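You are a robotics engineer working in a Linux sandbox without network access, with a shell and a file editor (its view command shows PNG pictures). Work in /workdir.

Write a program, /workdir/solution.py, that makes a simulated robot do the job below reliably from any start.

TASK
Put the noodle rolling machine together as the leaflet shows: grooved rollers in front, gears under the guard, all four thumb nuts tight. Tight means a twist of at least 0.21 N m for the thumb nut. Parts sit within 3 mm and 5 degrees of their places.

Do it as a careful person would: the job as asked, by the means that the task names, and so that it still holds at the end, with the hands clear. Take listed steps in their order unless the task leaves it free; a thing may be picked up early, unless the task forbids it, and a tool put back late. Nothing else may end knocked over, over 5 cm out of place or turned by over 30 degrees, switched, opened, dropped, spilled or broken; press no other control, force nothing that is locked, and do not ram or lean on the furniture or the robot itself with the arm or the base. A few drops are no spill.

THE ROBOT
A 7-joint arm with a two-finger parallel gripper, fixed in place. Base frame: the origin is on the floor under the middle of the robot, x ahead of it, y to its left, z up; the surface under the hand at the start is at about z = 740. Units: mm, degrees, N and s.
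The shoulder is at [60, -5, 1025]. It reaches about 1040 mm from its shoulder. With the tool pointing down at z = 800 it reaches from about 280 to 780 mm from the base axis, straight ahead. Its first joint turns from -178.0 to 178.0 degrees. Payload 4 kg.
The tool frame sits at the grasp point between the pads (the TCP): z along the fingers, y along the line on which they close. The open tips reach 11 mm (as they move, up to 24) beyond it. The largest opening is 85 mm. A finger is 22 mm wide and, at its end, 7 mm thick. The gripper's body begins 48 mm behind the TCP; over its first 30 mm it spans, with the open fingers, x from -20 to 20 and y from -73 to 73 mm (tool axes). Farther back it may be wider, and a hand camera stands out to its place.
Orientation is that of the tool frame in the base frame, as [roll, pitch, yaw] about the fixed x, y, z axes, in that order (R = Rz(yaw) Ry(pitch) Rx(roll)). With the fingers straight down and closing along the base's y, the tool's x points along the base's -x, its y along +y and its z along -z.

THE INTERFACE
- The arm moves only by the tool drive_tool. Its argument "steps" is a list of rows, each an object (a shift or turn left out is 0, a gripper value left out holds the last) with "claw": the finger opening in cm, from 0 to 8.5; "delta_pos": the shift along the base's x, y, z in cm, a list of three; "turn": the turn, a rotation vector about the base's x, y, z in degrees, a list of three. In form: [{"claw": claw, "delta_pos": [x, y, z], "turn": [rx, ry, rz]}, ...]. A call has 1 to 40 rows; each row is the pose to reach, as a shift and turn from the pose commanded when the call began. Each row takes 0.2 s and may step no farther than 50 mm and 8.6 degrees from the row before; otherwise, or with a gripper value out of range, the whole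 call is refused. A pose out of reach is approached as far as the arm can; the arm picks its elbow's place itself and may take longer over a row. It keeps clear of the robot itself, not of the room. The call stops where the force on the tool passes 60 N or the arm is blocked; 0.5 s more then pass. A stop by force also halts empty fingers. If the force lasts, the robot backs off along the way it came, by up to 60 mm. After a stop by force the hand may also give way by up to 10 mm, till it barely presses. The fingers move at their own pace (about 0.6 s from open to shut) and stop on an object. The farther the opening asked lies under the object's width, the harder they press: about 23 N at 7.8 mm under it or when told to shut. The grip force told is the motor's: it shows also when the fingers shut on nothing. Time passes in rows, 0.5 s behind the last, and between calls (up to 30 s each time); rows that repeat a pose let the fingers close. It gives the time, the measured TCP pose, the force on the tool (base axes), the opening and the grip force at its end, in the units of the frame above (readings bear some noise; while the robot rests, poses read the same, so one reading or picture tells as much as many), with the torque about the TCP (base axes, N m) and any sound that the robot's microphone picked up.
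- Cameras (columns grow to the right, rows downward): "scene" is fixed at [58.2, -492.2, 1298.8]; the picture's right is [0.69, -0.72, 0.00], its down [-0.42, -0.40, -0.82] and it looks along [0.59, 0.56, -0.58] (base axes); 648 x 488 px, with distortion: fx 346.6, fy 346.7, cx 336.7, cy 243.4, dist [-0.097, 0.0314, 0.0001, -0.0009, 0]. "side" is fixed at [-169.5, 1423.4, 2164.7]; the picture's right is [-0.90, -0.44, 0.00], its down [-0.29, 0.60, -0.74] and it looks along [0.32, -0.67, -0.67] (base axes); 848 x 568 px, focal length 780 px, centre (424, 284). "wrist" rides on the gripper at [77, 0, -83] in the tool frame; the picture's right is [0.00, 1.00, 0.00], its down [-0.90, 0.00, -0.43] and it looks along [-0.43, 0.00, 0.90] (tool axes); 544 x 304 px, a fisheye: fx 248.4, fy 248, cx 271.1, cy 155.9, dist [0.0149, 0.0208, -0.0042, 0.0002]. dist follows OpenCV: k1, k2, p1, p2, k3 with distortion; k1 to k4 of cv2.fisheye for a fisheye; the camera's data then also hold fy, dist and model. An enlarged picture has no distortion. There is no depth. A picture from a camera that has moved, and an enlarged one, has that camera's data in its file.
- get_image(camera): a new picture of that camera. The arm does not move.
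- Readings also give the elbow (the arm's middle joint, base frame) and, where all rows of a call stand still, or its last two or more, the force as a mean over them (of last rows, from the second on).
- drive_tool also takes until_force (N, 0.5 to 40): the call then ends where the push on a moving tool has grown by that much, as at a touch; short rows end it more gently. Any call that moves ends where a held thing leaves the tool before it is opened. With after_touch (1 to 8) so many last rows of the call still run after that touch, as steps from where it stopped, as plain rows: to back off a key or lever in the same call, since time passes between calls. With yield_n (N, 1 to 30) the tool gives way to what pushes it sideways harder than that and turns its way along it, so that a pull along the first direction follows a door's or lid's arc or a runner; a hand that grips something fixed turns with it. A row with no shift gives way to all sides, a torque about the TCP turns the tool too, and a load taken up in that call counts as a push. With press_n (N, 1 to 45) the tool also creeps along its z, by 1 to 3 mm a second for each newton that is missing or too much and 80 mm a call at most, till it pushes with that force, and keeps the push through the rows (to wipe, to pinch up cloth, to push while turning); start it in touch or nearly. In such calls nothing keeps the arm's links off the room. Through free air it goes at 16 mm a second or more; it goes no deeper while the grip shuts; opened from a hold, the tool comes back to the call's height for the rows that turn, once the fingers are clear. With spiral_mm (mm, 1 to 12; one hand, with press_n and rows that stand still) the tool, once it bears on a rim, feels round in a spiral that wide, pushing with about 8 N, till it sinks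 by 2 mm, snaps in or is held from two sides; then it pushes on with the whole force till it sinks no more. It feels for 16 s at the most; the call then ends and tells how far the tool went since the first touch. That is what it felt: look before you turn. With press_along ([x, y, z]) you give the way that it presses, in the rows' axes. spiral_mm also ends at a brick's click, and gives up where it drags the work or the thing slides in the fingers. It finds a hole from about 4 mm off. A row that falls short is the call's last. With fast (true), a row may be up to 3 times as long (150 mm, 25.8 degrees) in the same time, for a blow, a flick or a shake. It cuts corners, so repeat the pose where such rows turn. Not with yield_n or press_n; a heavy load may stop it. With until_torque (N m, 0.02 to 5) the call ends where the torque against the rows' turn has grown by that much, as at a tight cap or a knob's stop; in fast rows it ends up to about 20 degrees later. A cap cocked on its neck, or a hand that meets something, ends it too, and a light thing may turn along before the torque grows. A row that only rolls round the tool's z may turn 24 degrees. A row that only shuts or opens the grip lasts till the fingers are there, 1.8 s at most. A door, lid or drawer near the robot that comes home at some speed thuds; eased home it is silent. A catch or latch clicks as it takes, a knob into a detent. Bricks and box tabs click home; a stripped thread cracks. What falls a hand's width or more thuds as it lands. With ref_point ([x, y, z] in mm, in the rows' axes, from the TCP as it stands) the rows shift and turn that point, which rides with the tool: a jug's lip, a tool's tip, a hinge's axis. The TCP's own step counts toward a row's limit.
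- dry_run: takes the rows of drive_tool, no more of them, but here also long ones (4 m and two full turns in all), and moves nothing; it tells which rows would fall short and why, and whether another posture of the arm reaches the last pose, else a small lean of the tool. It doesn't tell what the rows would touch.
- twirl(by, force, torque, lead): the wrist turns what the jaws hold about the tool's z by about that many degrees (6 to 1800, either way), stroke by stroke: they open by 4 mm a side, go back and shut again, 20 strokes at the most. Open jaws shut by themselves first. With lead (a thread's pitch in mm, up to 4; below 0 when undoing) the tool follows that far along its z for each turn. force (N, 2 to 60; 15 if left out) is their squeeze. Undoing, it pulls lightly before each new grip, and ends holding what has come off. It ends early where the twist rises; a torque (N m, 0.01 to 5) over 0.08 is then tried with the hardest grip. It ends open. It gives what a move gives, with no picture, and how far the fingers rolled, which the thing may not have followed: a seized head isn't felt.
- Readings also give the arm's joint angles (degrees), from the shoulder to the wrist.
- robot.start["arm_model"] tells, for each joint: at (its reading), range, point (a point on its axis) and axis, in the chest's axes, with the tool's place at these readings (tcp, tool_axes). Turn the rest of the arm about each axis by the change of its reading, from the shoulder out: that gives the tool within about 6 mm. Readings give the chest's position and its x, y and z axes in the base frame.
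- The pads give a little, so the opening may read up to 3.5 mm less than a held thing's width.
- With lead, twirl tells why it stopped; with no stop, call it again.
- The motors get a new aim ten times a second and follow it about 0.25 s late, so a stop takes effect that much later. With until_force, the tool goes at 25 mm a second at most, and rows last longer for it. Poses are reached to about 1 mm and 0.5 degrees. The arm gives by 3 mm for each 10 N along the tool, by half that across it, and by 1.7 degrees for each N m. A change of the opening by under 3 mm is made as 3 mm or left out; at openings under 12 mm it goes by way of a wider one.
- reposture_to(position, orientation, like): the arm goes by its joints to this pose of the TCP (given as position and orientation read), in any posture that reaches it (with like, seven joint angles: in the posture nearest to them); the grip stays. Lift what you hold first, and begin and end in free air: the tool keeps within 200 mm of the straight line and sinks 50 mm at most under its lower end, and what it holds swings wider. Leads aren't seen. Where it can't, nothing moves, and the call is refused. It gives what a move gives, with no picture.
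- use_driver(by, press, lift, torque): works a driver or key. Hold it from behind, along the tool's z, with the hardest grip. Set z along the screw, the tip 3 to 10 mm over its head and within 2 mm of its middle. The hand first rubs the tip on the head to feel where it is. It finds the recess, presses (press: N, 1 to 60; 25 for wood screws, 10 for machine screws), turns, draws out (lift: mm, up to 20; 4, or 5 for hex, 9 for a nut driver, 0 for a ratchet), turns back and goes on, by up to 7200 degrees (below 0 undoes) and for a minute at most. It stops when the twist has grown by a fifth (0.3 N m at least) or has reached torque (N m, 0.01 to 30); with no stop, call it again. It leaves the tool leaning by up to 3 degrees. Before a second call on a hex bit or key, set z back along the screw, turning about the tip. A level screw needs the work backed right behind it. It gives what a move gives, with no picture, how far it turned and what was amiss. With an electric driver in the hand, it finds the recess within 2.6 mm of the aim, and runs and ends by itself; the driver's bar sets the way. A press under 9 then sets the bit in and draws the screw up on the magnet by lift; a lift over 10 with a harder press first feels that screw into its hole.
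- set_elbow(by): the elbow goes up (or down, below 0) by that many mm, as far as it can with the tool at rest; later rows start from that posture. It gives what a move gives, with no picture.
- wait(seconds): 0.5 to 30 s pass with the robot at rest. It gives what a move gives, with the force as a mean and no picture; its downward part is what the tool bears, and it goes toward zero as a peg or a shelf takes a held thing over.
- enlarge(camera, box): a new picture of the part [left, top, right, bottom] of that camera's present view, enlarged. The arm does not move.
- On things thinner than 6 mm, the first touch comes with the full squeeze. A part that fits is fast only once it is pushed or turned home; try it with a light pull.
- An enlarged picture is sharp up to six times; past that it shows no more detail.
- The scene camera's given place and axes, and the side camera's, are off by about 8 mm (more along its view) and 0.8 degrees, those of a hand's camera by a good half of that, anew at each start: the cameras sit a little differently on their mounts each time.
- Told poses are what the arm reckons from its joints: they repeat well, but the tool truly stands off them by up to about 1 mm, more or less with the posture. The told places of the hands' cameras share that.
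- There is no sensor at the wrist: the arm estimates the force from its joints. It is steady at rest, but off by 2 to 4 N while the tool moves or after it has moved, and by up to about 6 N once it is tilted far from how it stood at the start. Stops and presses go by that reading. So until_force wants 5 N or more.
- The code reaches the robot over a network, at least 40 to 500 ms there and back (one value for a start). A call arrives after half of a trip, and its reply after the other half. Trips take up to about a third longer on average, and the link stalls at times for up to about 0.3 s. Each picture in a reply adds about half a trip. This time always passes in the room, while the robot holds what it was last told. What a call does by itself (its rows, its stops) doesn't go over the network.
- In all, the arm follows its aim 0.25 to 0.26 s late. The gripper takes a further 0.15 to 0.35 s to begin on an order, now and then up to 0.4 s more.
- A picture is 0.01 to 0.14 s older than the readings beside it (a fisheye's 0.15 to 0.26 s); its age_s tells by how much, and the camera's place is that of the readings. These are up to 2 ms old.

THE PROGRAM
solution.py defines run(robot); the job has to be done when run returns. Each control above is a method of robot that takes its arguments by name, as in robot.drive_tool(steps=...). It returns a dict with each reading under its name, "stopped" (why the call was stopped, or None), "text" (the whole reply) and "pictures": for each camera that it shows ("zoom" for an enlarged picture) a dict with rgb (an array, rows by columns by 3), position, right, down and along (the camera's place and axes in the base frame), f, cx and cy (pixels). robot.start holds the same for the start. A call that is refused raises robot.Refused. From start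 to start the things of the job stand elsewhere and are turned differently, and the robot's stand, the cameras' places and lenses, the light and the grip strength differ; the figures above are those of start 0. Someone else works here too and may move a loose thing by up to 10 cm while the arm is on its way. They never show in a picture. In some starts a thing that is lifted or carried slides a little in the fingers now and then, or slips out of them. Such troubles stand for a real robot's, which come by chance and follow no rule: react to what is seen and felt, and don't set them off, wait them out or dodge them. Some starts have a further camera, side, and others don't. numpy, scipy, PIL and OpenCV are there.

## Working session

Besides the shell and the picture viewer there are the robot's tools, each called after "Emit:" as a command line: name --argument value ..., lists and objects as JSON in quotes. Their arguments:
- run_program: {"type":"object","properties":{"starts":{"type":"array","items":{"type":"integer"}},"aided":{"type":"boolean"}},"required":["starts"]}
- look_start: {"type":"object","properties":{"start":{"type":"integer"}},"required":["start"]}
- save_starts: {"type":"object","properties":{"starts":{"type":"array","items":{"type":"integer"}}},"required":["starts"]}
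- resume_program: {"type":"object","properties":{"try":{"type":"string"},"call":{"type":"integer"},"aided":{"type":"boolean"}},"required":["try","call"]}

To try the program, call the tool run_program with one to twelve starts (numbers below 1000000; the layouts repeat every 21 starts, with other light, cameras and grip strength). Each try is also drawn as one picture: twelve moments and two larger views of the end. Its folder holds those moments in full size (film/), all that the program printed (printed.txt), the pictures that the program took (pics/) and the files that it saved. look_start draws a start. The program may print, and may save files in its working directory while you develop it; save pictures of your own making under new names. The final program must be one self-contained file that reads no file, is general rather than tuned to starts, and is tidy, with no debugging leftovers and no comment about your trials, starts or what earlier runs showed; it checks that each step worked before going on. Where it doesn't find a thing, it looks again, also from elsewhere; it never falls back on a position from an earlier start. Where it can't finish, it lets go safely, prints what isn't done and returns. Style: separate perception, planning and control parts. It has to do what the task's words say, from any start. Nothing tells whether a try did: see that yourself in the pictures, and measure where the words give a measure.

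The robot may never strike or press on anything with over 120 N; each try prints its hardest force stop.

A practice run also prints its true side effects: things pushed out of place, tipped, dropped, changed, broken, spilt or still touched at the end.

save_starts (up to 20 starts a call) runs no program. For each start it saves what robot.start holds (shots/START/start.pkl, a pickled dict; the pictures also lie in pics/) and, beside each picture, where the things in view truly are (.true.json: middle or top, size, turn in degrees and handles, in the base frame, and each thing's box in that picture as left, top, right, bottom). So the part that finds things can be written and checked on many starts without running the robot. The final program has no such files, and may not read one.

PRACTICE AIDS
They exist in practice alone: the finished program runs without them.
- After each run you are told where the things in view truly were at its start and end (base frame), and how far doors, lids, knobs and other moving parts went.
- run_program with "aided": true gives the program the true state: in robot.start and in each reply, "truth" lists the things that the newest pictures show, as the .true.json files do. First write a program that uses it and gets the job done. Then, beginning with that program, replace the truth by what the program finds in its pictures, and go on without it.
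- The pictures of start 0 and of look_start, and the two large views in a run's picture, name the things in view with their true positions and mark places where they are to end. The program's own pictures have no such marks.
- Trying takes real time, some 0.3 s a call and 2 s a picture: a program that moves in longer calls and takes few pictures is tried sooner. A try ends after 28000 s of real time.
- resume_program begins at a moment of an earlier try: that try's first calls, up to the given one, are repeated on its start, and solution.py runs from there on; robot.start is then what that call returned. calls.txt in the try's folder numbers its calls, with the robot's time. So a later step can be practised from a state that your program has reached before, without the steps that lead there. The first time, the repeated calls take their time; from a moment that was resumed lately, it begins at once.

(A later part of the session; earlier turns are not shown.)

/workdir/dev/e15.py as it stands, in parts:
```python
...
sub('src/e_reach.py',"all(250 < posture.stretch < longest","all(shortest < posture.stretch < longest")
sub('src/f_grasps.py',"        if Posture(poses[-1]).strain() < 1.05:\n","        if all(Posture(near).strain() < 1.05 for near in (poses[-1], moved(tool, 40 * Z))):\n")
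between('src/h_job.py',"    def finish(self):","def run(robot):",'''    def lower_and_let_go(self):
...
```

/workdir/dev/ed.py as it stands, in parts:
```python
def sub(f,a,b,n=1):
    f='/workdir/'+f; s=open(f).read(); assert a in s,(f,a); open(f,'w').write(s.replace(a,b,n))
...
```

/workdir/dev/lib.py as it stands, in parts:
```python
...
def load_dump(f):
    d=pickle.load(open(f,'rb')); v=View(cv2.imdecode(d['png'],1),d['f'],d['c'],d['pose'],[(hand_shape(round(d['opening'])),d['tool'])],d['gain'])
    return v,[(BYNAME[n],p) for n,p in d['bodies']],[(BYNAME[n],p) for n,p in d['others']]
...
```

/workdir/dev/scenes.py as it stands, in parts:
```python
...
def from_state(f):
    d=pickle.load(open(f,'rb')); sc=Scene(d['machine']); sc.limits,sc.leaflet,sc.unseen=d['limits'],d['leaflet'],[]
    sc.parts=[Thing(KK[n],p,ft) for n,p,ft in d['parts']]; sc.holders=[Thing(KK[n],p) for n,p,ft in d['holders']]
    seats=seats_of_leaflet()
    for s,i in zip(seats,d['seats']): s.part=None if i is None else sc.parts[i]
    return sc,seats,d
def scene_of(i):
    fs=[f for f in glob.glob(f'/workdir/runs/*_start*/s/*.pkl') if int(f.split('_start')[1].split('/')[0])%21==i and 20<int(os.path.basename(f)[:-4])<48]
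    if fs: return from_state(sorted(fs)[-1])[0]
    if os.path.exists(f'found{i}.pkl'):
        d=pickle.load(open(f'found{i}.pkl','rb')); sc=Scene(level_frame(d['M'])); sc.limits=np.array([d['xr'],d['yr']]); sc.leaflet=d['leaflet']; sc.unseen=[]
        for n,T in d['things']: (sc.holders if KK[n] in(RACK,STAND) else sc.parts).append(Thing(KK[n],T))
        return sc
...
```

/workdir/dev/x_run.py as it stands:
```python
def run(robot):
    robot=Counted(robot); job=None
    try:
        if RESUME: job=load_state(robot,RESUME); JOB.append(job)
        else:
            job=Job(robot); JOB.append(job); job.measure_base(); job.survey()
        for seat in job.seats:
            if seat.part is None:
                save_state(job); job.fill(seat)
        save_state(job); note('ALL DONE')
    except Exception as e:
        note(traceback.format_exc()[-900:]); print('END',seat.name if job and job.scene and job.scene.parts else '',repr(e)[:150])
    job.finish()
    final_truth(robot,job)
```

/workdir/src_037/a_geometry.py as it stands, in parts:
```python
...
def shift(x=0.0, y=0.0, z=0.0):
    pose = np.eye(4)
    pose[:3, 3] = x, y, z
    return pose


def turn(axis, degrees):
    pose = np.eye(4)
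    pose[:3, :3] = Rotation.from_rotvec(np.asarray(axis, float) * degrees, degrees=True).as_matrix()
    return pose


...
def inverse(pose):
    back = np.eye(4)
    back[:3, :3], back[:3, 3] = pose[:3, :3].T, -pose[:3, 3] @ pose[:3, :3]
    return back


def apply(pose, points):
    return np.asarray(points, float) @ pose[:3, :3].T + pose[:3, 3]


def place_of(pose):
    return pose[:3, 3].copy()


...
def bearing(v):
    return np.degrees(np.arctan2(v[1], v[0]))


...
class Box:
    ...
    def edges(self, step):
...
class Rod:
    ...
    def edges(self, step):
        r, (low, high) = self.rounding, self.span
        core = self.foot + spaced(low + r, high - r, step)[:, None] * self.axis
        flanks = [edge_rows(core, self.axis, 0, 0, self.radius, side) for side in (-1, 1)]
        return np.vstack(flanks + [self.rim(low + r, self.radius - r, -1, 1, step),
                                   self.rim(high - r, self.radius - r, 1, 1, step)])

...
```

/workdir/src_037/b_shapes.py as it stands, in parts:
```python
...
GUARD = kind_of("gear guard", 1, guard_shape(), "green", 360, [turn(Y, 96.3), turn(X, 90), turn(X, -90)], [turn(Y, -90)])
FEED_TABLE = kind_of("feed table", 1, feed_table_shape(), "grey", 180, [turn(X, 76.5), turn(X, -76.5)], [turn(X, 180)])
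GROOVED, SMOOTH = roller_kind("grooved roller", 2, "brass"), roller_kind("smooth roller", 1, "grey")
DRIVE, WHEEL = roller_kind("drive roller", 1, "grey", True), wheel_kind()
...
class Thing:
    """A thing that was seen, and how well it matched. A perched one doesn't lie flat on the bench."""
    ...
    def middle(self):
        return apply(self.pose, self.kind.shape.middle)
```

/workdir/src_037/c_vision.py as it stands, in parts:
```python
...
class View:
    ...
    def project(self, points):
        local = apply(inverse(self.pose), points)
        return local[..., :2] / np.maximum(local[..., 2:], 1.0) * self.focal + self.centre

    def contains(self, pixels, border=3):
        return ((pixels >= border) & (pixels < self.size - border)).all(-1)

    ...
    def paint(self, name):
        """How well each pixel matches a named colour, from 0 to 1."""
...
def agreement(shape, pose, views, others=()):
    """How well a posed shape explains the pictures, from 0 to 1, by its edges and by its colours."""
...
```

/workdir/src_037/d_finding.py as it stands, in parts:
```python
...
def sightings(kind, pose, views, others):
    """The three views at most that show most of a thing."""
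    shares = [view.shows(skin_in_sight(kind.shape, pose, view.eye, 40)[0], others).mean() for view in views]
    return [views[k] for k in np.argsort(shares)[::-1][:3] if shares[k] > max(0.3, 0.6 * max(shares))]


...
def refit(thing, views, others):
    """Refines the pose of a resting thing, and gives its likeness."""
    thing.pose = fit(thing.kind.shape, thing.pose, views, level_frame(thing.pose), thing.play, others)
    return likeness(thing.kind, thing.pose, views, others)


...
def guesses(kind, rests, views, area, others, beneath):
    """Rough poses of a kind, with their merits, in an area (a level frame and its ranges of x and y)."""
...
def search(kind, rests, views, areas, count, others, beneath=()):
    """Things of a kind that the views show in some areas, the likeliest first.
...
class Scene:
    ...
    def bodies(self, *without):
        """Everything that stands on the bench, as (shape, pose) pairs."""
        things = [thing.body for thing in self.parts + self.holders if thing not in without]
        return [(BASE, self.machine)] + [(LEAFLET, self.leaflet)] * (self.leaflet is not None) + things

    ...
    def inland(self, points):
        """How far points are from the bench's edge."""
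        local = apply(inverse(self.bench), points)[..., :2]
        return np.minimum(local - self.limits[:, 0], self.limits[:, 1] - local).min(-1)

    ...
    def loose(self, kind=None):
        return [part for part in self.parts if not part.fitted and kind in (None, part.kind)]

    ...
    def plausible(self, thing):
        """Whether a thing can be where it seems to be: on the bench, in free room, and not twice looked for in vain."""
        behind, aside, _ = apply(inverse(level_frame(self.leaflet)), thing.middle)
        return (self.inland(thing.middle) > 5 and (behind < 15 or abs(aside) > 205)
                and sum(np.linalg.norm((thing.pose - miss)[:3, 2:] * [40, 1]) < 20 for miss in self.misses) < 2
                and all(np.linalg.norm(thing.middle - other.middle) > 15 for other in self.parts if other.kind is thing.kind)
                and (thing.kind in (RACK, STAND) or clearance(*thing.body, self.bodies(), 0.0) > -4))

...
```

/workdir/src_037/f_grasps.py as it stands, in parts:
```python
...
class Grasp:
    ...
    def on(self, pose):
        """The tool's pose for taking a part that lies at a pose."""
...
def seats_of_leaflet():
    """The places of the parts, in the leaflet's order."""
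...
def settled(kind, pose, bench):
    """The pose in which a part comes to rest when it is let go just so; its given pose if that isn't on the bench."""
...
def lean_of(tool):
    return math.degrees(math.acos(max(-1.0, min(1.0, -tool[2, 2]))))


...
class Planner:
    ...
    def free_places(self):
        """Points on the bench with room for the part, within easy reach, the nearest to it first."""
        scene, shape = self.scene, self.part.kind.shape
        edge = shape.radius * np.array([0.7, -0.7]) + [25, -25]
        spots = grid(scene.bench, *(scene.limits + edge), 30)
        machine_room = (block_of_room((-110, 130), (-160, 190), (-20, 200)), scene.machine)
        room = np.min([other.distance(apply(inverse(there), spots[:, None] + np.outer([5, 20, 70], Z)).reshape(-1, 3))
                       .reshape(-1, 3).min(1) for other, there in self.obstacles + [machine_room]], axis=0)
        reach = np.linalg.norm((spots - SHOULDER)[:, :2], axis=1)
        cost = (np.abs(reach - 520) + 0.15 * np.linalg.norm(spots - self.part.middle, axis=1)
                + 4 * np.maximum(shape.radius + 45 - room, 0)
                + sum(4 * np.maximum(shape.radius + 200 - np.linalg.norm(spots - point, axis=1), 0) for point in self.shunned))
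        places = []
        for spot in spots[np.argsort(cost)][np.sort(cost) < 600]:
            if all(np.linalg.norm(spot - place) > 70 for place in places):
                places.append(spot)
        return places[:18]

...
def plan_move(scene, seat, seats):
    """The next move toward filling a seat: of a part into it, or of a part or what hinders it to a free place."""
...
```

```bash
cd /workdir/dev; export OMP_NUM_THREADS=1; cat > e16.py <<'E'
from ed import *
sub('src/f_grasps.py',"""        cost = (np.abs(reach - 520) + 0.15 * np.linalg.norm(spots - self.part.middle, axis=1)
                + 4 * np.maximum(shape.radius + 45 - room, 0)
""","""        cost = (np.abs(reach - 520) + 0.25 * np.linalg.norm(spots - self.part.middle, axis=1)
                + 4 * np.maximum(shape.radius + 45 - room, 0) + 2 * np.maximum(170 - scene.inland(spots), 0)
""")
sub('src/f_grasps.py',"[np.sort(cost) < 600]","[np.sort(cost) < 850]")
sub('src/f_grasps.py','"""Points on the bench with room for the part, within easy reach, the nearest to it first."""','"""Points on the bench for the part; the first have room, are in easy reach, near to it and far from the edges."""')
E
python e16.py; ./b.sh x_run.py; cat > t_e.py <<'E'
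from t_all import *
for lay in range(21):
    sc=scene_of(lay)
    if sc is None or len(sc.parts)<19: print(lay,'none'); continue
    seats=seats_of_leaflet(); out=[]
    for s in seats:
        if s.kind in (FEED_TABLE,GUARD,WHEEL):
            for k in range(4):
                m=plan_move(sc,s,seats)
                if m is None: out.append(s.name+' NONE'); break
                if m.seat: break
                out.append(f'{m.part.kind.name[:4]} {apply(inverse(sc.bench),m.part.middle)[:2].round()}->{apply(inverse(sc.bench),place_of(m.goal))[:2].round()} w{m.grasp.width:.0f} l{lean_of(m.grasp.on(m.part.pose)):.0f}'); m.part.pose=settled(m.part.kind,m.goal,sc.bench)
        p=sc.loose(s.kind)[0]; p.pose=sc.machine@s.pose; p.fitted=True; s.part=p
    print(lay,out,flush=True)
E
timeout 570 python t_e.py
```

```text
2506 lines
0 ['feed [246. 387.]->[ 61. 436.] w3 l30', 'hand [351. 286.]->[  67. -290.] w16 l37']
1 ['gear [ 270. -354.]->[   2. -278.] w19 l35']
2 ['feed [267. 369.]->[ -29. -284.] w53 l60', 'hand [167. 303.]->[ -45. -296.] w24 l36']
3 ['feed [255. 341.]->[  36. -249.] w53 l45']
4 ['feed [176. 348.]->[ -59. -279.] w3 l30', 'hand [129.  35.]->[-147. -533.] w16 l5', 'gear [ 116. -401.]->[ -58. -308.] w19 l20']
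5 ['feed [249. 317.]->[ -24. -374.] w53 l60']
6 ['feed [250. 318.]->[ -29. -314.] w3 l30', 'gear [ 224. -355.]->[ -28. -313.] w19 l35']
7 ['feed [ 67. 132.]->[ -59. -279.] w53 l15']
8 ['feed [162. 331.]->[ -59. -284.] w3 l30', 'gear [ 215. -374.]->[ -58. -283.] w19 l20']
9 []
10 ['feed [254. 345.]->[   1. -249.] w53 l45']
11 ['feed [214. 391.]->[   1. -284.] w3 l30']
12 ['feed [270. 398.]->[ -59. -374.] w3 l30']
13 ['feed [191. 455.]->[ -54. -284.] w53 l45', 'gear [ 163. -348.]->[ -53. -283.] w19 l20', 'hand [181. 274.]->[ -40. -296.] w24 l32']
14 ['feed [281. 297.]->[ -59. -404.] w53 l45', 'hand wheel NONE']
15 ['feed [185. 349.]->[ -59. -279.] w53 l60', 'gear [ 219. -343.]->[ -58. -278.] w19 l20']
16 ['feed [184. 362.]->[ -89. -279.] w3 l30', 'gear [  50. -415.]->[ -58. -278.] w19 l10', 'hand [-27. 114.]->[ -57. -277.] w24 l32']
17 ['feed [ 73. 133.]->[ -59. -279.] w53 l15', 'gear [ 237. -346.]->[ -58. -308.] w19 l35']
18 none
19 ['feed [136. 371.]->[ -29. -254.] w53 l45', 'hand wheel NONE']
20 none
```

Emit:
run_program --starts '[40,41,46,49,29,30,31]' --aided true

```text
start 40: the program ran to its end; ended at 1662 s after 634 calls; force stops 0; side effects: none; picture: runs/039_start40/film.png
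truly, at the start (base frame, mm): side frame middle [697.0, -2.0, 787.0], turned 128.0 degrees; clamp bar middle [420.0, 175.0, 746.0], turned -12.0 degrees; side frame middle [709.0, -98.0, 787.0], turned -85.0 degrees; clamp bar middle [401.0, -177.0, 746.0], turned 176.0 degrees; grooved roller middle [466.0, 502.0, 764.0], turned -88.0 degrees; grooved roller middle [528.0, 504.0, 764.0], turned -88.0 degrees; smooth roller middle [590.0, 506.0, 764.0], turned -88.0 degrees; drive roller middle [651.0, 523.0, 764.0], turned -88.0 degrees; bearing block middle [488.0, 364.0, 751.0], turned -85.0 degrees; bearing block middle [481.0, 293.0, 751.0], turned -12.0 degrees; bearing block middle [449.0, -318.0, 751.0], turned 165.0 degrees; bearing block middle [648.0, -290.0, 751.0], turned -37.0 degrees; gear guard middle [632.0, -181.0, 786.0], turned -82.0 degrees; feed table middle [737.0, 571.0, 771.0], turned -97.0 degrees; hand wheel middle [966.0, 426.0, 782.0], turned -121.0 degrees; thumb nut middle [539.0, -115.0, 747.0], turned -84.0 degrees
truly, at the end (base frame, mm): side frame middle [599.0, 279.0, 801.0], turned 90.0 degrees; clamp bar middle [600.0, 279.0, 854.0], turned -90.0 degrees; side frame middle [600.0, 120.0, 801.0], turned -90.0 degrees; clamp bar middle [600.0, 121.0, 854.0], turned 90.0 degrees; grooved roller middle [570.0, 196.0, 788.0], turned -90.0 degrees; grooved roller middle [570.0, 196.0, 819.0], turned -90.0 degrees; smooth roller middle [630.0, 197.0, 788.0], turned -90.0 degrees; drive roller middle [629.0, 211.0, 819.0], turned -90.0 degrees; bearing block middle [629.0, 279.0, 836.0], turned -90.0 degrees; bearing block middle [630.0, 120.0, 836.0], turned -89.0 degrees; bearing block middle [570.0, 120.0, 836.0], turned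 90.0 degrees; bearing block middle [569.0, 279.0, 836.0], turned -90.0 degrees; gear guard middle [600.0, 90.0, 800.0], turned -90.0 degrees; feed table middle [677.0, 200.0, 785.0], turned 92.0 degrees; hand wheel middle [966.0, 426.0, 782.0], turned -121.0 degrees; thumb nut middle [534.0, 279.0, 868.0], turned -8.0 degrees
calib 8 8 [-13.67   0.02   1.3    0.3    0.38  -0.36  -2.62  -3.94   1.63   0.44   0.07   0.06] rms 1.11
calib 8 8 [ 0.    0.   -0.    0.01 -0.01 -0.01  0.03 -0.04  0.01 -0.   -0.01  0.  ] rms 1.12
Trying again: the grasp on the thumb nut failed.
Trying again: the gear guard doesn't go in.
END hand wheel Impasse('no way is found to fetch the hand wheel')

start 41: the program ran to its end; ended at 1586 s after 664 calls; force stops 0; side effects: none; picture: runs/039_start41/film.png
truly, at the start (base frame, mm): side frame middle [650.0, 42.0, 787.0], turned -56.0 degrees; clamp bar middle [355.0, 16.0, 746.0], turned 0.0 degrees; side frame middle [655.0, -96.0, 787.0], turned -81.0 degrees; clamp bar middle [405.0, -11.0, 746.0], turned 3.0 degrees; grooved roller middle [420.0, 488.0, 764.0], turned -90.0 degrees; grooved roller middle [482.0, 487.0, 764.0], turned -90.0 degrees; smooth roller middle [544.0, 487.0, 764.0], turned -90.0 degrees; drive roller middle [606.0, 502.0, 764.0], turned -90.0 degrees; bearing block middle [637.0, 353.0, 751.0], turned 80.0 degrees; bearing block middle [545.0, -218.0, 751.0], turned -68.0 degrees; bearing block middle [624.0, -224.0, 751.0], turned 21.0 degrees; bearing block middle [494.0, -312.0, 751.0], turned 69.0 degrees; gear guard middle [611.0, -168.0, 786.0], turned 93.0 degrees; feed table middle [733.0, 567.0, 771.0], turned -123.0 degrees; hand wheel middle [535.0, 310.0, 782.0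], turned 101.0 degrees; thumb nut middle [460.0, -56.0, 747.0], turned -108.0 degrees
truly, at the end (base frame, mm): side frame middle [551.0, 121.0, 801.0], turned -90.0 degrees; clamp bar middle [550.0, 121.0, 854.0], turned -90.0 degrees; side frame middle [550.0, 280.0, 801.0], turned -90.0 degrees; clamp bar middle [549.0, 279.0, 854.0], turned 90.0 degrees; grooved roller middle [520.0, 197.0, 819.0], turned -90.0 degrees; grooved roller middle [520.0, 196.0, 788.0], turned -89.0 degrees; smooth roller middle [580.0, 195.0, 788.0], turned -90.0 degrees; drive roller middle [581.0, 212.0, 819.0], turned -90.0 degrees; bearing block middle [581.0, 121.0, 836.0], turned 90.0 degrees; bearing block middle [520.0, 121.0, 836.0], turned -89.0 degrees; bearing block middle [520.0, 280.0, 836.0], turned 90.0 degrees; bearing block middle [580.0, 279.0, 836.0], turned 90.0 degrees; gear guard middle [550.0, 90.0, 800.0], turned -90.0 degrees; feed table middle [627.0, 200.0, 785.0], turned 91.0 degrees; hand wheel middle [580.0, 322.0, 819.0], turned -90.0 degrees; thumb nut middle [616.0, 279.0, 868.0], turned -24.0 degrees
calib 8 8 [ 12.45 -16.26  -2.7   -0.49  -0.43   0.2   -0.47  -3.58  -0.78  -0.37  -0.12  -0.77] rms 1.15
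calib 8 8 [ 0.   -0.01 -0.03 -0.01  0.01  0.03 -0.09  0.06 -0.03  0.01  0.01 -0.04] rms 1.22
Trying again: the hand wheel isn't where it was.
Trying again: the grasp on the bearing block failed.

start 46: the program ran to its end; ended at 1614 s after 639 calls; force stops 0; side effects: none; picture: runs/039_start46/film.png
truly, at the start (base frame, mm): side frame middle [541.0, 345.0, 787.0], turned -36.0 degrees; clamp bar middle [391.0, 246.0, 746.0], turned -137.0 degrees; side frame middle [621.0, 341.0, 787.0], turned -45.0 degrees; clamp bar middle [452.0, 261.0, 746.0], turned 49.0 degrees; grooved roller middle [25.0, 598.0, 764.0], turned -44.0 degrees; grooved roller middle [67.0, 643.0, 764.0], turned -44.0 degrees; smooth roller middle [110.0, 688.0, 764.0], turned -44.0 degrees; drive roller middle [142.0, 743.0, 764.0], turned -44.0 degrees; bearing block middle [644.0, 214.0, 751.0], turned 54.0 degrees; bearing block middle [627.0, 271.0, 751.0], turned -5.0 degrees; bearing block middle [462.0, 570.0, 751.0], turned 117.0 degrees; bearing block middle [351.0, 222.0, 751.0], turned -11.0 degrees; gear guard middle [718.0, 292.0, 786.0], turned -170.0 degrees; feed table middle [233.0, 866.0, 771.0], turned -160.0 degrees; hand wheel middle [420.0, 611.0, 782.0], turned -126.0 degrees; thumb nut middle [484.0, 166.0, 747.0], turned -50.0 degrees
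truly, at the end (base frame, mm): side frame middle [409.0, 439.0, 801.0], turned -45.0 degrees; clamp bar middle [410.0, 439.0, 854.0], turned -45.0 degrees; side frame middle [297.0, 550.0, 801.0], turned -45.0 degrees; clamp bar middle [298.0, 551.0, 854.0], turned 135.0 degrees; grooved roller middle [334.0, 471.0, 788.0], turned -45.0 degrees; grooved roller middle [335.0, 471.0, 819.0], turned -45.0 degrees; smooth roller middle [378.0, 513.0, 788.0], turned -45.0 degrees; drive roller middle [368.0, 523.0, 819.0], turned -45.0 degrees; bearing block middle [387.0, 417.0, 836.0], turned 135.0 degrees; bearing block middle [275.0, 529.0, 836.0], turned -45.0 degrees; bearing block middle [431.0, 460.0, 836.0], turned 135.0 degrees; bearing block middle [319.0, 572.0, 836.0], turned -45.0 degrees; gear guard middle [431.0, 416.0, 800.0], turned -45.0 degrees; feed table middle [408.0, 550.0, 785.0], turned 135.0 degrees; hand wheel middle [289.0, 602.0, 819.0], turned -45.0 degrees; thumb nut middle [456.0, 486.0, 868.0], turned 81.0 degrees
calib 8 8 [-15.94 -15.15   3.58  -0.57   0.01   0.71  -0.51   0.03   6.8   -0.23   0.28   0.34] rms 1.07
calib 8 8 [ 0.    0.   -0.01  0.    0.   -0.    0.01 -0.02  0.02 -0.   -0.    0.  ] rms 1.05
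Trying again: the grasp on the bearing block failed.

start 49: the program ran to its end; ended at 1534 s after 639 calls; force stops 0; side effects: none; picture: runs/039_start49/film.png
truly, at the start (base frame, mm): side frame middle [542.0, 424.0, 787.0], turned -22.0 degrees; clamp bar middle [405.0, 196.0, 746.0], turned 36.0 degrees; side frame middle [664.0, 361.0, 787.0], turned -44.0 degrees; clamp bar middle [462.0, 239.0, 746.0], turned 48.0 degrees; grooved roller middle [49.0, 589.0, 764.0], turned -26.0 degrees; grooved roller middle [77.0, 645.0, 764.0], turned -26.0 degrees; smooth roller middle [104.0, 700.0, 764.0], turned -26.0 degrees; drive roller middle [118.0, 763.0, 764.0], turned -26.0 degrees; bearing block middle [154.0, 497.0, 751.0], turned -2.0 degrees; bearing block middle [490.0, 320.0, 751.0], turned -167.0 degrees; bearing block middle [355.0, 323.0, 751.0], turned -148.0 degrees; bearing block middle [697.0, 74.0, 751.0], turned -12.0 degrees; gear guard middle [688.0, 219.0, 786.0], turned -30.0 degrees; feed table middle [307.0, 636.0, 771.0], turned 57.0 degrees; hand wheel middle [345.0, 816.0, 782.0], turned -157.0 degrees; thumb nut middle [574.0, 222.0, 747.0], turned -93.0 degrees
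truly, at the end (base frame, mm): side frame middle [298.0, 551.0, 801.0], turned -45.0 degrees; clamp bar middle [410.0, 440.0, 854.0], turned 135.0 degrees; side frame middle [409.0, 439.0, 801.0], turned -45.0 degrees; clamp bar middle [298.0, 552.0, 854.0], turned 135.0 degrees; grooved roller middle [335.0, 472.0, 788.0], turned -45.0 degrees; grooved roller middle [335.0, 471.0, 819.0], turned -45.0 degrees; smooth roller middle [378.0, 514.0, 788.0], turned -45.0 degrees; drive roller middle [366.0, 524.0, 819.0], turned -45.0 degrees; bearing block middle [388.0, 417.0, 836.0], turned -45.0 degrees; bearing block middle [319.0, 571.0, 836.0], turned -45.0 degrees; bearing block middle [430.0, 460.0, 836.0], turned -45.0 degrees; bearing block middle [277.0, 529.0, 836.0], turned -46.0 degrees; gear guard middle [431.0, 417.0, 800.0], turned -45.0 degrees; feed table middle [408.0, 550.0, 785.0], turned 135.0 degrees; hand wheel middle [288.0, 602.0, 819.0], turned -45.0 degrees; thumb nut middle [251.0, 504.0, 868.0], turned 53.0 degrees
calib 8 8 [ 6.28  7.64 -5.25  0.88 -0.82 -0.53  2.8  -0.41  0.79 -0.03 -0.37  0.49] rms 0.75
calib 8 8 [-0.03  0.02  0.04  0.02 -0.    0.05 -0.19 -0.    0.01 -0.    0.03 -0.05] rms 0.73
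Trying again: the hand wheel has slid far in the fingers.
Trying again: the hand wheel isn't where it was.

start 29: the program ran to its end; ended at 1645 s after 656 calls; force stops 0; side effects: none; picture: runs/039_start29/film.png
truly, at the start (base frame, mm): side frame middle [545.0, 346.0, 787.0], turned 55.0 degrees; clamp bar middle [286.0, 357.0, 746.0], turned 81.0 degrees; side frame middle [741.0, 202.0, 787.0], turned -85.0 degrees; clamp bar middle [398.0, 273.0, 746.0], turned 139.0 degrees; grooved roller middle [36.0, 596.0, 764.0], turned -46.0 degrees; grooved roller middle [80.0, 640.0, 764.0], turned -46.0 degrees; smooth roller middle [125.0, 683.0, 764.0], turned -46.0 degrees; drive roller middle [158.0, 737.0, 764.0], turned -46.0 degrees; bearing block middle [499.0, 195.0, 751.0], turned 105.0 degrees; bearing block middle [568.0, 423.0, 751.0], turned 40.0 degrees; bearing block middle [655.0, 391.0, 751.0], turned -118.0 degrees; bearing block middle [674.0, 20.0, 751.0], turned 6.0 degrees; gear guard middle [769.0, 382.0, 786.0], turned 113.0 degrees; feed table middle [235.0, 844.0, 771.0], turned 26.0 degrees; hand wheel middle [277.0, 630.0, 782.0], turned 47.0 degrees; thumb nut middle [508.0, 133.0, 747.0], turned -49.0 degrees
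truly, at the end (base frame, mm): side frame middle [298.0, 551.0, 801.0], turned 135.0 degrees; clamp bar middle [410.0, 439.0, 854.0], turned 135.0 degrees; side frame middle [410.0, 439.0, 801.0], turned -45.0 degrees; clamp bar middle [298.0, 552.0, 854.0], turned 135.0 degrees; grooved roller middle [335.0, 471.0, 788.0], turned -45.0 degrees; grooved roller middle [336.0, 471.0, 819.0], turned -45.0 degrees; smooth roller middle [378.0, 513.0, 788.0], turned -45.0 degrees; drive roller middle [368.0, 525.0, 819.0], turned -45.0 degrees; bearing block middle [277.0, 530.0, 836.0], turned 134.0 degrees; bearing block middle [389.0, 417.0, 836.0], turned -46.0 degrees; bearing block middle [432.0, 460.0, 836.0], turned 135.0 degrees; bearing block middle [320.0, 573.0, 836.0], turned 135.0 degrees; gear guard middle [431.0, 417.0, 800.0], turned -45.0 degrees; feed table middle [408.0, 550.0, 785.0], turned 135.0 degrees; hand wheel middle [289.0, 603.0, 819.0], turned -45.0 degrees; thumb nut middle [251.0, 504.0, 868.0], turned 98.0 degrees
calib 8 8 [-11.47  12.18   6.84   0.17  -0.1   -0.73  -1.8    3.07   0.75   0.14  -0.32   0.16] rms 1.3
calib 8 8 [-0.   -0.   -0.    0.    0.   -0.    0.    0.02 -0.    0.   -0.   -0.  ] rms 1.28
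Trying again: the grasp on the clamp bar failed.

start 30: the program ran to its end; ended at 369 s after 179 calls; force stops 0; side effects: none; picture: runs/039_start30/film.png
truly, at the start (base frame, mm): side frame middle [652.0, 240.0, 787.0], turned -45.0 degrees; clamp bar middle [389.0, 184.0, 746.0], turned 83.0 degrees; side frame middle [685.0, 190.0, 787.0], turned -42.0 degrees; clamp bar middle [502.0, 110.0, 746.0], turned 114.0 degrees; grooved roller middle [121.0, 423.0, 764.0], turned -37.0 degrees; grooved roller middle [159.0, 473.0, 764.0], turned -37.0 degrees; smooth roller middle [197.0, 522.0, 764.0], turned -37.0 degrees; drive roller middle [222.0, 581.0, 764.0], turned -37.0 degrees; bearing block middle [419.0, 531.0, 751.0], turned -22.0 degrees; bearing block middle [796.0, 74.0, 751.0], turned -154.0 degrees; bearing block middle [644.0, -138.0, 751.0], turned -58.0 degrees; bearing block middle [564.0, 404.0, 751.0], turned -163.0 degrees; gear guard middle [681.0, 91.0, 786.0], turned -51.0 degrees; feed table middle [256.0, 689.0, 771.0], turned -41.0 degrees; hand wheel middle [475.0, 815.0, 782.0], turned -65.0 degrees; thumb nut middle [541.0, 39.0, 747.0], turned -31.0 degrees
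truly, at the end (base frame, mm): side frame middle [480.0, 298.0, 801.0], turned -45.0 degrees; clamp bar middle [389.0, 184.0, 746.0], turned 83.0 degrees; side frame middle [368.0, 409.0, 801.0], turned -45.0 degrees; clamp bar middle [502.0, 110.0, 746.0], turned 114.0 degrees; grooved roller middle [406.0, 330.0, 820.0], turned -45.0 degrees; grooved roller middle [406.0, 329.0, 788.0], turned -45.0 degrees; smooth roller middle [449.0, 371.0, 788.0], turned -45.0 degrees; drive roller middle [222.0, 581.0, 764.0], turned -37.0 degrees; bearing block middle [419.0, 531.0, 751.0], turned -22.0 degrees; bearing block middle [796.0, 74.0, 751.0], turned -154.0 degrees; bearing block middle [644.0, -138.0, 751.0], turned -58.0 degrees; bearing block middle [564.0, 404.0, 751.0], turned -163.0 degrees; gear guard middle [681.0, 91.0, 786.0], turned -51.0 degrees; feed table middle [256.0, 689.0, 771.0], turned -41.0 degrees; hand wheel middle [475.0, 815.0, 782.0], turned -65.0 degrees; thumb nut middle [541.0, 39.0, 747.0], turned -31.0 degrees
calib 8 8 [-10.77  12.64   8.86   0.87   0.5    0.88   0.79  -3.27  -5.62  -0.14  -0.24   0.16] rms 1.48
calib 8 8 [ 0.01  0.02  0.    0.02 -0.01 -0.04  0.03  0.07 -0.04  0.01 -0.01  0.04] rms 1.23
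END drive roller Impasse('a drive roller is nowhere to be seen')

start 31: the program ran to its end; ended at 1848 s after 697 calls; force stops 0; side effects: none; picture: runs/039_start31/film.png
truly, at the start (base frame, mm): side frame middle [489.0, 375.0, 787.0], turned -43.0 degrees; clamp bar middle [213.0, 359.0, 746.0], turned 71.0 degrees; side frame middle [593.0, 296.0, 787.0], turned -53.0 degrees; clamp bar middle [430.0, 211.0, 746.0], turned 152.0 degrees; grooved roller middle [41.0, 533.0, 764.0], turned -40.0 degrees; grooved roller middle [81.0, 581.0, 764.0], turned -40.0 degrees; smooth roller middle [120.0, 628.0, 764.0], turned -40.0 degrees; drive roller middle [148.0, 686.0, 764.0], turned -40.0 degrees; bearing block middle [696.0, 186.0, 751.0], turned 11.0 degrees; bearing block middle [320.0, 189.0, 751.0], turned 40.0 degrees; bearing block middle [490.0, 168.0, 751.0], turned 60.0 degrees; bearing block middle [640.0, 79.0, 751.0], turned -173.0 degrees; gear guard middle [640.0, 244.0, 786.0], turned -51.0 degrees; feed table middle [253.0, 884.0, 771.0], turned 114.0 degrees; hand wheel middle [261.0, 652.0, 782.0], turned 57.0 degrees; thumb nut middle [585.0, 133.0, 747.0], turned -59.0 degrees
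truly, at the end (base frame, mm): side frame middle [375.0, 403.0, 801.0], turned -45.0 degrees; clamp bar middle [374.0, 404.0, 854.0], turned -45.0 degrees; side frame middle [262.0, 516.0, 801.0], turned -45.0 degrees; clamp bar middle [262.0, 516.0, 854.0], turned 135.0 degrees; grooved roller middle [300.0, 435.0, 819.0], turned -45.0 degrees; grooved roller middle [300.0, 436.0, 788.0], turned -45.0 degrees; smooth roller middle [343.0, 479.0, 788.0], turned -45.0 degrees; drive roller middle [332.0, 489.0, 819.0], turned -45.0 degrees; bearing block middle [396.0, 425.0, 836.0], turned 135.0 degrees; bearing block middle [353.0, 383.0, 836.0], turned 135.0 degrees; bearing block middle [283.0, 538.0, 836.0], turned 135.0 degrees; bearing block middle [240.0, 495.0, 836.0], turned 135.0 degrees; gear guard middle [395.0, 381.0, 800.0], turned -45.0 degrees; feed table middle [373.0, 514.0, 785.0], turned -45.0 degrees; hand wheel middle [254.0, 568.0, 819.0], turned -45.0 degrees; thumb nut middle [309.0, 562.0, 868.0], turned 63.0 degrees
calib 8 8 [-2.24  1.51  9.66 -0.5   0.12  0.21 -1.29 -2.6   4.3  -0.01 -0.08  0.03] rms 1.38
calib 8 8 [ 0.04 -0.01 -0.03 -0.   -0.02 -0.02  0.04 -0.06  0.11 -0.01 -0.    0.02] rms 1.41
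Trying again: the bearing block slipped out of the fingers.
Trying again: the grasp on the thumb nut failed.
```

```bash
cd /workdir/runs; grep "found\|survey\|gone\|<-" 039_start30/log.txt | cut -c1-140 | head -50; ls 039_start30/d | grep -v "see\|hold\|machine\|inspect"; sed -n '/gear guard <-/,/inspect/p' 039_start40/log.txt | cut -c1-150 | head -50
```

```text
[39] survey: missing [('drive roller', 1)]
[39] left frame <- side frame [684.54 190.28 786.74] seat w 18 32.0 lean 0 skew 0 t 64.5
[61] right frame <- side frame [652.01 240.73 786.76] seat w 18 32.0 lean 0 skew 0 t 144.3
[80] lower front roller <- grooved roller [158.89 473.55 763.63] seat w 32 46.0 lean 0 skew 0 t 187.7
[101] lower rear roller <- smooth roller [195.95 522.02 763.37] seat w 32 46.0 lean 0 skew 0 t 228.7
[123] upper front roller <- grooved roller [121.12 424.39 763.49] seat w 32 46.0 lean 0 skew 0 t 270.7
[156] survey: missing [('drive roller', 1)]
[174] survey: missing [('drive roller', 1)]
001_39_survey.pkl
002_39_survey.pkl
003_39_survey.pkl
004_39_survey.pkl
005_39_survey.pkl
006_39_survey.pkl
007_39_survey.pkl
008_39_survey.pkl
029_156_survey.pkl
030_156_survey.pkl
031_156_survey.pkl
032_156_survey.pkl
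033_156_survey.pkl
034_156_survey.pkl
035_156_survey.pkl
036_156_survey.pkl
037_174_survey.pkl
038_174_survey.pkl
039_174_survey.pkl
040_174_survey.pkl
041_174_survey.pkl
042_174_survey.pkl
043_174_survey.pkl
044_174_survey.pkl
[566] gear guard <- gear guard [ 630.33 -181.88  786.54] seat w 18.8 32.8 lean 0 skew 0 t 1543.2
[569]   see gear guard 0.88 [ 0.08  0.54 -0.1  -0.06 -0.06 -0.11]
[571]   at grasp [-0.01  0.05  0.03 -0.03  0.35 -0.04] None
[572]   closed 18.9 39.3 [-0.11  0.04 -0.07 -0.03  0.35 -0.04] [-0.4 -2.8 -1. ]
[575]   hold 0.95 [ 0.43 -0.16 -0.41 -0.01 -0.55  0.05] width 18.9 F [-0.4 -2.2 -2.1]
[576]   machine [-0.65  0.41 -0.86  0.    0.    0.01]
[579]   aimed [ 0.04  0.22  0.01  0.18 -0.08 -0.05]
[584]     push left 6.6 off [ 0.92 -0.35 -6.61] F [ 0.5 -1.8 -0.2] row 6: force
[590]     push left 6.7 off [ 0.52 -1.85 -6.55] F [-1.3 -2.6 -0.8] row 5: force
[592]     push left 6.8 off [ 1.72 -1.26 -6.71] F [-1.6 -2.7 -1.7] row 5: force
[600]     push left 7.1 off [-1.18  0.8  -7.24] F [ 2.7 -1.8 -1.1] row 5: force
[601] SETBACK the gear guard doesn't go in
[604]   hold 0.99 [-1.55  0.43  3.12  1.35  2.77 -0.16] width 18.9 F [-1.3 -2.4 -1.5]
[605]   machine [-0.4   0.11 -1.14 -0.01 -0.01 -0.05]
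[610]   aimed [ 0.81 -0.05  0.08  0.01 -0.11  0.11]
[616]     push left 0.2 off [-0.13 -0.26 -0.18] F [ 0.8 -1.3 -0.9] None
[624]     push left -0.9 off [0.62 0.03 0.87] F [ 0.7  2.4 -0.7] None
[626]   eased [-15.22   0.4   90.64] [ 3.1 -2.6 -1.5] None
[629]   inspect 0.99 [-0.63  0.46 -0.06 -0.01 -0.01 -0.15]
```

```bash
cd /workdir/dev; export OMP_NUM_THREADS=1; cat > t_e.py <<'E'
from t_all import *
R='/workdir/runs/039_start30/'
sc,seats,d=from_state(R+'s/39.pkl')
views=[load_dump(f)[0] for f in sorted(glob.glob(R+'d/*_39_survey.pkl'))]
area=(sc.bench,*sc.limits)
others=[b for b in sc.bodies() if b[0] not in (SMOOTH.shape,)]
# truth
true=shift(222,581,763.3)@turn(Z,-37)@shift(*-DRIVE.shape.middle)
for T in (true, shift(222,581,763.3)@turn(Z,143)@shift(*-DRIVE.shape.middle)):
  for oth,name in ((sc.bodies(),'all'),(sc.bodies(*sc.loose(SMOOTH),*sc.holders),'first')):
    th=Thing(DRIVE,T); si=sightings(DRIVE,T,views,oth); print(name,len(si),refit(th,si,oth), agreement(DRIVE.shape,th.pose,si,oth), th.middle)
oth=sc.bodies(*sc.loose(SMOOTH),*sc.holders)
g=sorted(guesses(DRIVE,DRIVE.rests[0],views,area,oth,()),key=lambda i:-i[0])
for m,p in g[:14]: print(round(m,2),apply(p,DRIVE.shape.middle).round(),round(bearing(p[:3,0])))
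for th in search(DRIVE,DRIVE.rests[0],views,[area],1,oth): print('found',round(th.merit,2),th.middle.round(),round(bearing(th.pose[:3,0])),sc.plausible(th))
ims=[]
for v in views:
    c=v.project(apply(true,(0,0,0))[None])[0]
    if v.contains(c[None])[0]:
        x,y=int(c[0]),int(c[1]); im=cv2.copyMakeBorder(v.rgb,200,200,200,200,0)[y:y+400,x:x+400]; ims.append(im[...,::-1])
        m=cv2.copyMakeBorder((v.paint('grey')*255).astype(np.uint8),200,200,200,200,0)[y:y+400,x:x+400]; ims.append(np.dstack([m]*3))
cv2.imwrite('/workdir/pics/a.png',np.hstack(ims[:4]))
E
timeout 500 python t_e.py; grep -n "def paint" -B2 -A32 ../src/c_vision.py
```

```text
all 3 0.5641079398875176 0.6933493618648293 [222.28 581.26 762.75]
first 3 0.5728635204485905 0.6859738126822 [222.43 581.51 762.96]
all 3 0.3824020910405264 0.47538729271225094 [221.29 581.63 763.13]
first 3 0.405416743664017 0.49104221861883024 [221.25 581.63 763.14]
1.35 [224. 585. 764.] -34
1.33 [221. 588. 764.] -38
1.32 [224. 585. 764.] -40
1.3 [224. 591. 764.] -43
1.3 [221. 581. 764.] -33
1.28 [258. 564. 764.] 140
1.27 [241. 575. 764.] -34
1.27 [224. 579. 764.] -36
1.26 [261. 561. 764.] 146
1.24 [228. 581. 764.] 139
1.24 [227. 588. 764.] -45
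1.24 [258. 558. 764.] 140
1.24 [234. 575. 764.] 145
1.24 [227. 589. 764.] -41
found 0.38 [234. 585. 764.] 141 False
found 0.38 [227. 589. 764.] -36 False
found 0.35 [229. 589. 764.] 140 False
found 0.31 [228. 588. 764.] -38 False
found 0.3 [264. 561. 764.] 143 False
found 0.29 [207. 594. 764.] -32 False
found 0.29 [247. 574. 764.] -36 False
77-        return mask
78-
79:    def paint(self, name):
80-        """How well each pixel matches a named colour, from 0 to 1."""
81-        if "red" not in self.cache:
82-            red, green, blue = cv2.split(cv2.GaussianBlur(self.rgb, (0, 0), 0.7).astype(np.float32)
83-                                         * np.float32(self.gain) + 6)
84-            warm, yellow = np.log(red / green), np.log(green / blue)
85-            light = (red + green + blue) / (BENCH_COLOUR.sum() + 18)
86-            tint, redness = yellow + 0.5 * np.abs(warm), warm - 0.6 * yellow
87-            plain, glare = rise(tint, 0.37, 0.31), rise(self.rgb[..., 1].astype(np.float32), 205, 235) * rise(warm, 0.12, 0.05)
88-            self.cache.update(
89-                red=rise(redness, 0.10, 0.25), green=rise(warm, -0.05, -0.2),
90-                brass=rise(yellow + 0.3 * glare, 0.42, 0.58) * rise(redness, 0.1, 0.0) * rise(warm, -0.15, -0.05),
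91-                pale=plain * rise(light, 0.45, 0.65), grey=rise(tint, 0.30, 0.20) * rise(light, 0.5, 0.7),
92-                dark=np.maximum(plain * rise(light, 0.95, 0.7), rise(light, 0.42, 0.3) * rise(np.abs(warm), 0.5, 0.35)),
93-                wood=rise(np.hypot(warm - 0.15, 0.7 * (yellow - 0.34)), 0.1, 0.06) * rise(light, 0.3, 0.4))
94-            self.cache["polished"] = np.maximum(self.cache["grey"], 0.5 * self.cache["wood"])  # it may mirror the bench
95-        return self.cache[name]
96-
97-    def contours(self):
98-        """How strong an edge runs through or next to each pixel, for eight directions of its normal."""
99-        if "contours" not in self.cache:
100-            dx, dy = (cv2.Sobel(self.tone, cv2.CV_32F, *order, scale=0.25) for order in ((1, 0), (0, 1)))
101-            layers = []
102-            for angle in np.arange(8) * np.pi / 8:
103-                across = np.linalg.norm(dx * np.cos(angle) + dy * np.sin(angle), axis=2)
104-                along = np.linalg.norm(dy * np.cos(angle) - dx * np.sin(angle), axis=2)
105-                strength = np.maximum(across - along, 0).astype(np.float32) ** 2
106-                layers.append(cv2.blur(cv2.dilate(strength / (strength + 100), np.ones((3, 3))), (3, 3)))
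107-            self.cache["contours"] = np.stack(layers, 2)
108-        return self.cache["contours"]
109-
110-
111-class Tracing:
```

View /workdir/pics/a.png

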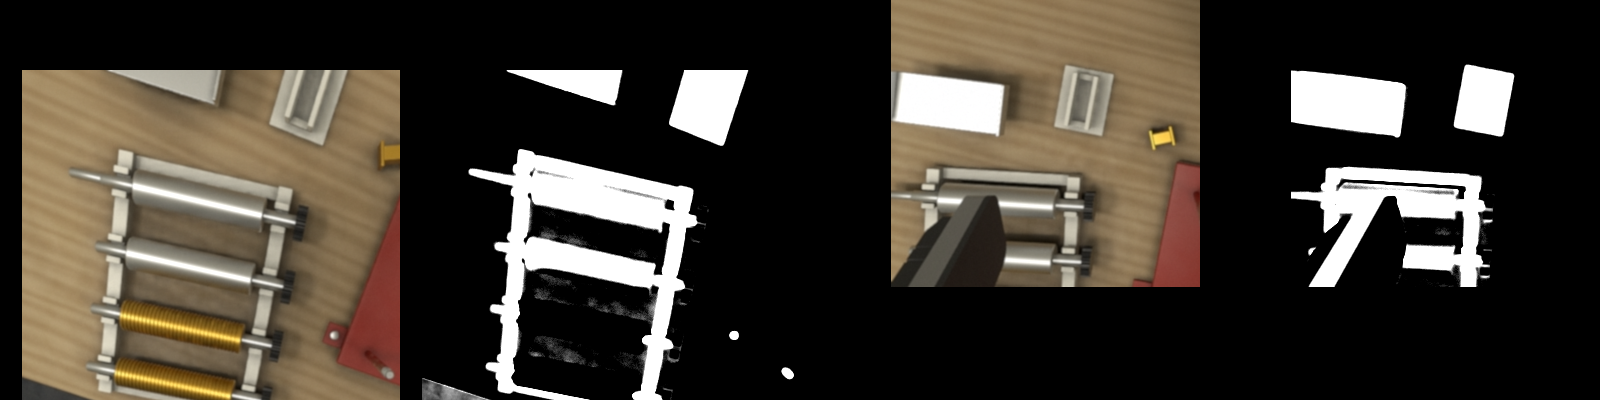

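```bash
cd /workdir/dev; export OMP_NUM_THREADS=1; grep -n "^def agreement" -A32 ../src/c_vision.py; grep -n "^def edge_support" -A14 ../src/c_vision.py; grep -n "^def fit" -A22 ../src/c_vision.py;  grep -n "^def sweep" -A34 ../src/c_vision.py
```

```text
225:def agreement(shape, pose, views, others=()):
226-    """How well a posed shape explains the pictures, from 0 to 1, by its edges and by its colours."""
227-    edges, colours = [], []
228-    for view in views:
229-        view = view.shrunk(int(np.clip(0.45 / view.grain(apply(pose, shape.middle)), 1, 4)))
230-        edges += list(edge_support(shape, pose, view, others))
231-        points, names = skin_in_sight(shape, pose, view.eye, 150)
232-        seen = view.shows(points, others)
233-        colours += [nearest_pixel(view.paint("polished" if name == "grey" else name), pixel)
234-                    for name, pixel in zip(names[seen], view.project(points[seen]))]
235-    if len(edges) < 15 or len(colours) < 5:
236-        return 0.0
237-    return float(np.mean(edges) * min(1.0, np.mean(colours) / 0.7))
238-
239-
240-def coarse(shape, view, point):
241-    """The view, made as coarse as a search for the shape allows."""
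242-    return view.shrunk(int(np.clip(max(shape.radius / 45, 0.8) / view.grain(point) + 0.5, 1, 5)))
243-
244-
245-@functools.lru_cache(maxsize=None)
246-def aspect(shape, colour, eye):
247-    """A few skin points of a colour, and a few silhouette points with their tangents, as an eye sees them."""
248-    skin, names = skin_in_sight(shape, np.eye(4), np.array(eye), 40)
249-    points, tangents, silhouette, _ = shape.outline(np.array(eye))
250-    rows = np.flatnonzero(silhouette)[::1 + silhouette.sum() // 80]
251-    return skin[names == colour], points[rows], tangents[rows]
252-
253-
254-def sweep(shape, colour, rests, view, spots, vacant):
255-    """Tries each resting pose at each spot on the bench; gives (merit, pose) for the likeliest ones."""
256-    paint, contours = view.paint(colour) * vacant, view.contours() * vacant[..., None]
257-    to_camera, found = inverse(view.pose), []
218:def edge_support(shape, pose, view, others):
219-    """For each sample of the silhouette, how well an edge of the picture lies on it."""
220-    tracing = Tracing(shape, pose, view, others, 3)
221-    offsets, trust = tracing.matches()
222-    return (np.minimum(2 * trust, 1) * rise(np.abs(offsets), 1.8, 0.8))[tracing.silhouette]
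223-
224-
225-def agreement(shape, pose, views, others=()):
226-    """How well a posed shape explains the pictures, from 0 to 1, by its edges and by its colours."""
227-    edges, colours = [], []
228-    for view in views:
229-        view = view.shrunk(int(np.clip(0.45 / view.grain(apply(pose, shape.middle)), 1, 4)))
230-        edges += list(edge_support(shape, pose, view, others))
231-        points, names = skin_in_sight(shape, pose, view.eye, 150)
232-        seen = view.shows(points, others)
200:def fit(shape, pose, views, pivot, spread, others=()):
201-    """The pose, within about the spread of a guess, that best explains the pictures' edges."""
202-    rough = rough_fit(shape, pose, views, pivot, np.array(spread, float), others)
203-    change = untwist(inverse(pivot) @ rough @ inverse(pose) @ pivot)
204-    return fine_fit([(shape, pose)], views, pivot, spread, others, change) @ pose
205-
206-
207-def skin_in_sight(shape, pose, eye, count):
208-    """About so many skin points that face the eye and have a colour of their own, and those colours."""
209-    eye = apply(inverse(pose), eye)
210-    facing = (unit(eye - shape.skin[:, :3]) * shape.skin[:, 3:]).sum(1)
211-    chance = np.random.default_rng(0).random(len(facing))
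212-    rows = np.flatnonzero((facing > chance) & (shape.colours != "steel"))
213-    rows = rows[::1 + len(rows) // (2 * count)]
214-    rows = rows[~shape.hides(eye, shape.skin[rows, :3] + 0.5 * shape.skin[rows, 3:], 0.0)]
215-    return apply(pose, shape.skin[rows, :3]), shape.colours[rows]
216-
217-
218-def edge_support(shape, pose, view, others):
219-    """For each sample of the silhouette, how well an edge of the picture lies on it."""
220-    tracing = Tracing(shape, pose, view, others, 3)
221-    offsets, trust = tracing.matches()
222-    return (np.minimum(2 * trust, 1) * rise(np.abs(offsets), 1.8, 0.8))[tracing.silhouette]
254:def sweep(shape, colour, rests, view, spots, vacant):
255-    """Tries each resting pose at each spot on the bench; gives (merit, pose) for the likeliest ones."""
256-    paint, contours = view.paint(colour) * vacant, view.contours() * vacant[..., None]
257-    to_camera, found = inverse(view.pose), []
258-    cells = np.unique(np.floor(spots[:, :2] / 80), axis=0, return_inverse=True)[1].ravel()
259-
260-    def lookup(points, steps):
261-        x, y, z = (points[:, k].astype(np.float32) + steps[:, k, None] for k in range(3))
262-        scale = view.focal / np.maximum(z, 1)
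263-        columns, rows = (np.clip(u * scale + (middle + 0.5), 0, size - 1).astype(np.int32)
264-                         for u, middle, size in zip((x, y), view.centre.tolist(), view.size.tolist()))
265-        return rows, columns
266-
267-    for cell in range(cells.max() + 1):
268-        places = spots[cells == cell]
269-        anchor = places.mean(0)
270-        steps = ((places - anchor) @ to_camera[:3, :3].T).astype(np.float32)
271-        for rest in rests:
272-            local = to_camera @ moved(rest, anchor)
273-            skin, points, tangents = aspect(shape, colour, tuple(np.round(-local[:3, 3] @ local[:3, :3] / 50) * 50))
274-            pixels = lookup(apply(local, skin), steps)
275-            inside = paint[pixels].sum(1) / np.maximum(vacant[pixels].sum(1), 0.6 * len(skin) + 1)
276-            likely = np.flatnonzero(inside > 0.55)
277-            if len(likely):
278-                points, tangents = apply(local, points), tangents @ local[:3, :3].T
279-                along = tangents[:, :2] - points[:, :2] * tangents[:, 2:] / points[:, 2:]
280-                layers = np.rint(np.arctan2(along[:, 0], -along[:, 1]) / (np.pi / 8)).astype(int) % 8
281-                pixels = lookup(points, steps[likely])
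282-                edges = contours[pixels + (layers,)].sum(1) / np.maximum(vacant[pixels].sum(1), 0.75 * len(points))
283-                merit = 0.5 * inside[likely] + edges
284-                found.append((merit.max(), moved(rest, places[likely[merit.argmax()]])))
285-    return sorted(found, key=lambda item: -item[0])
```

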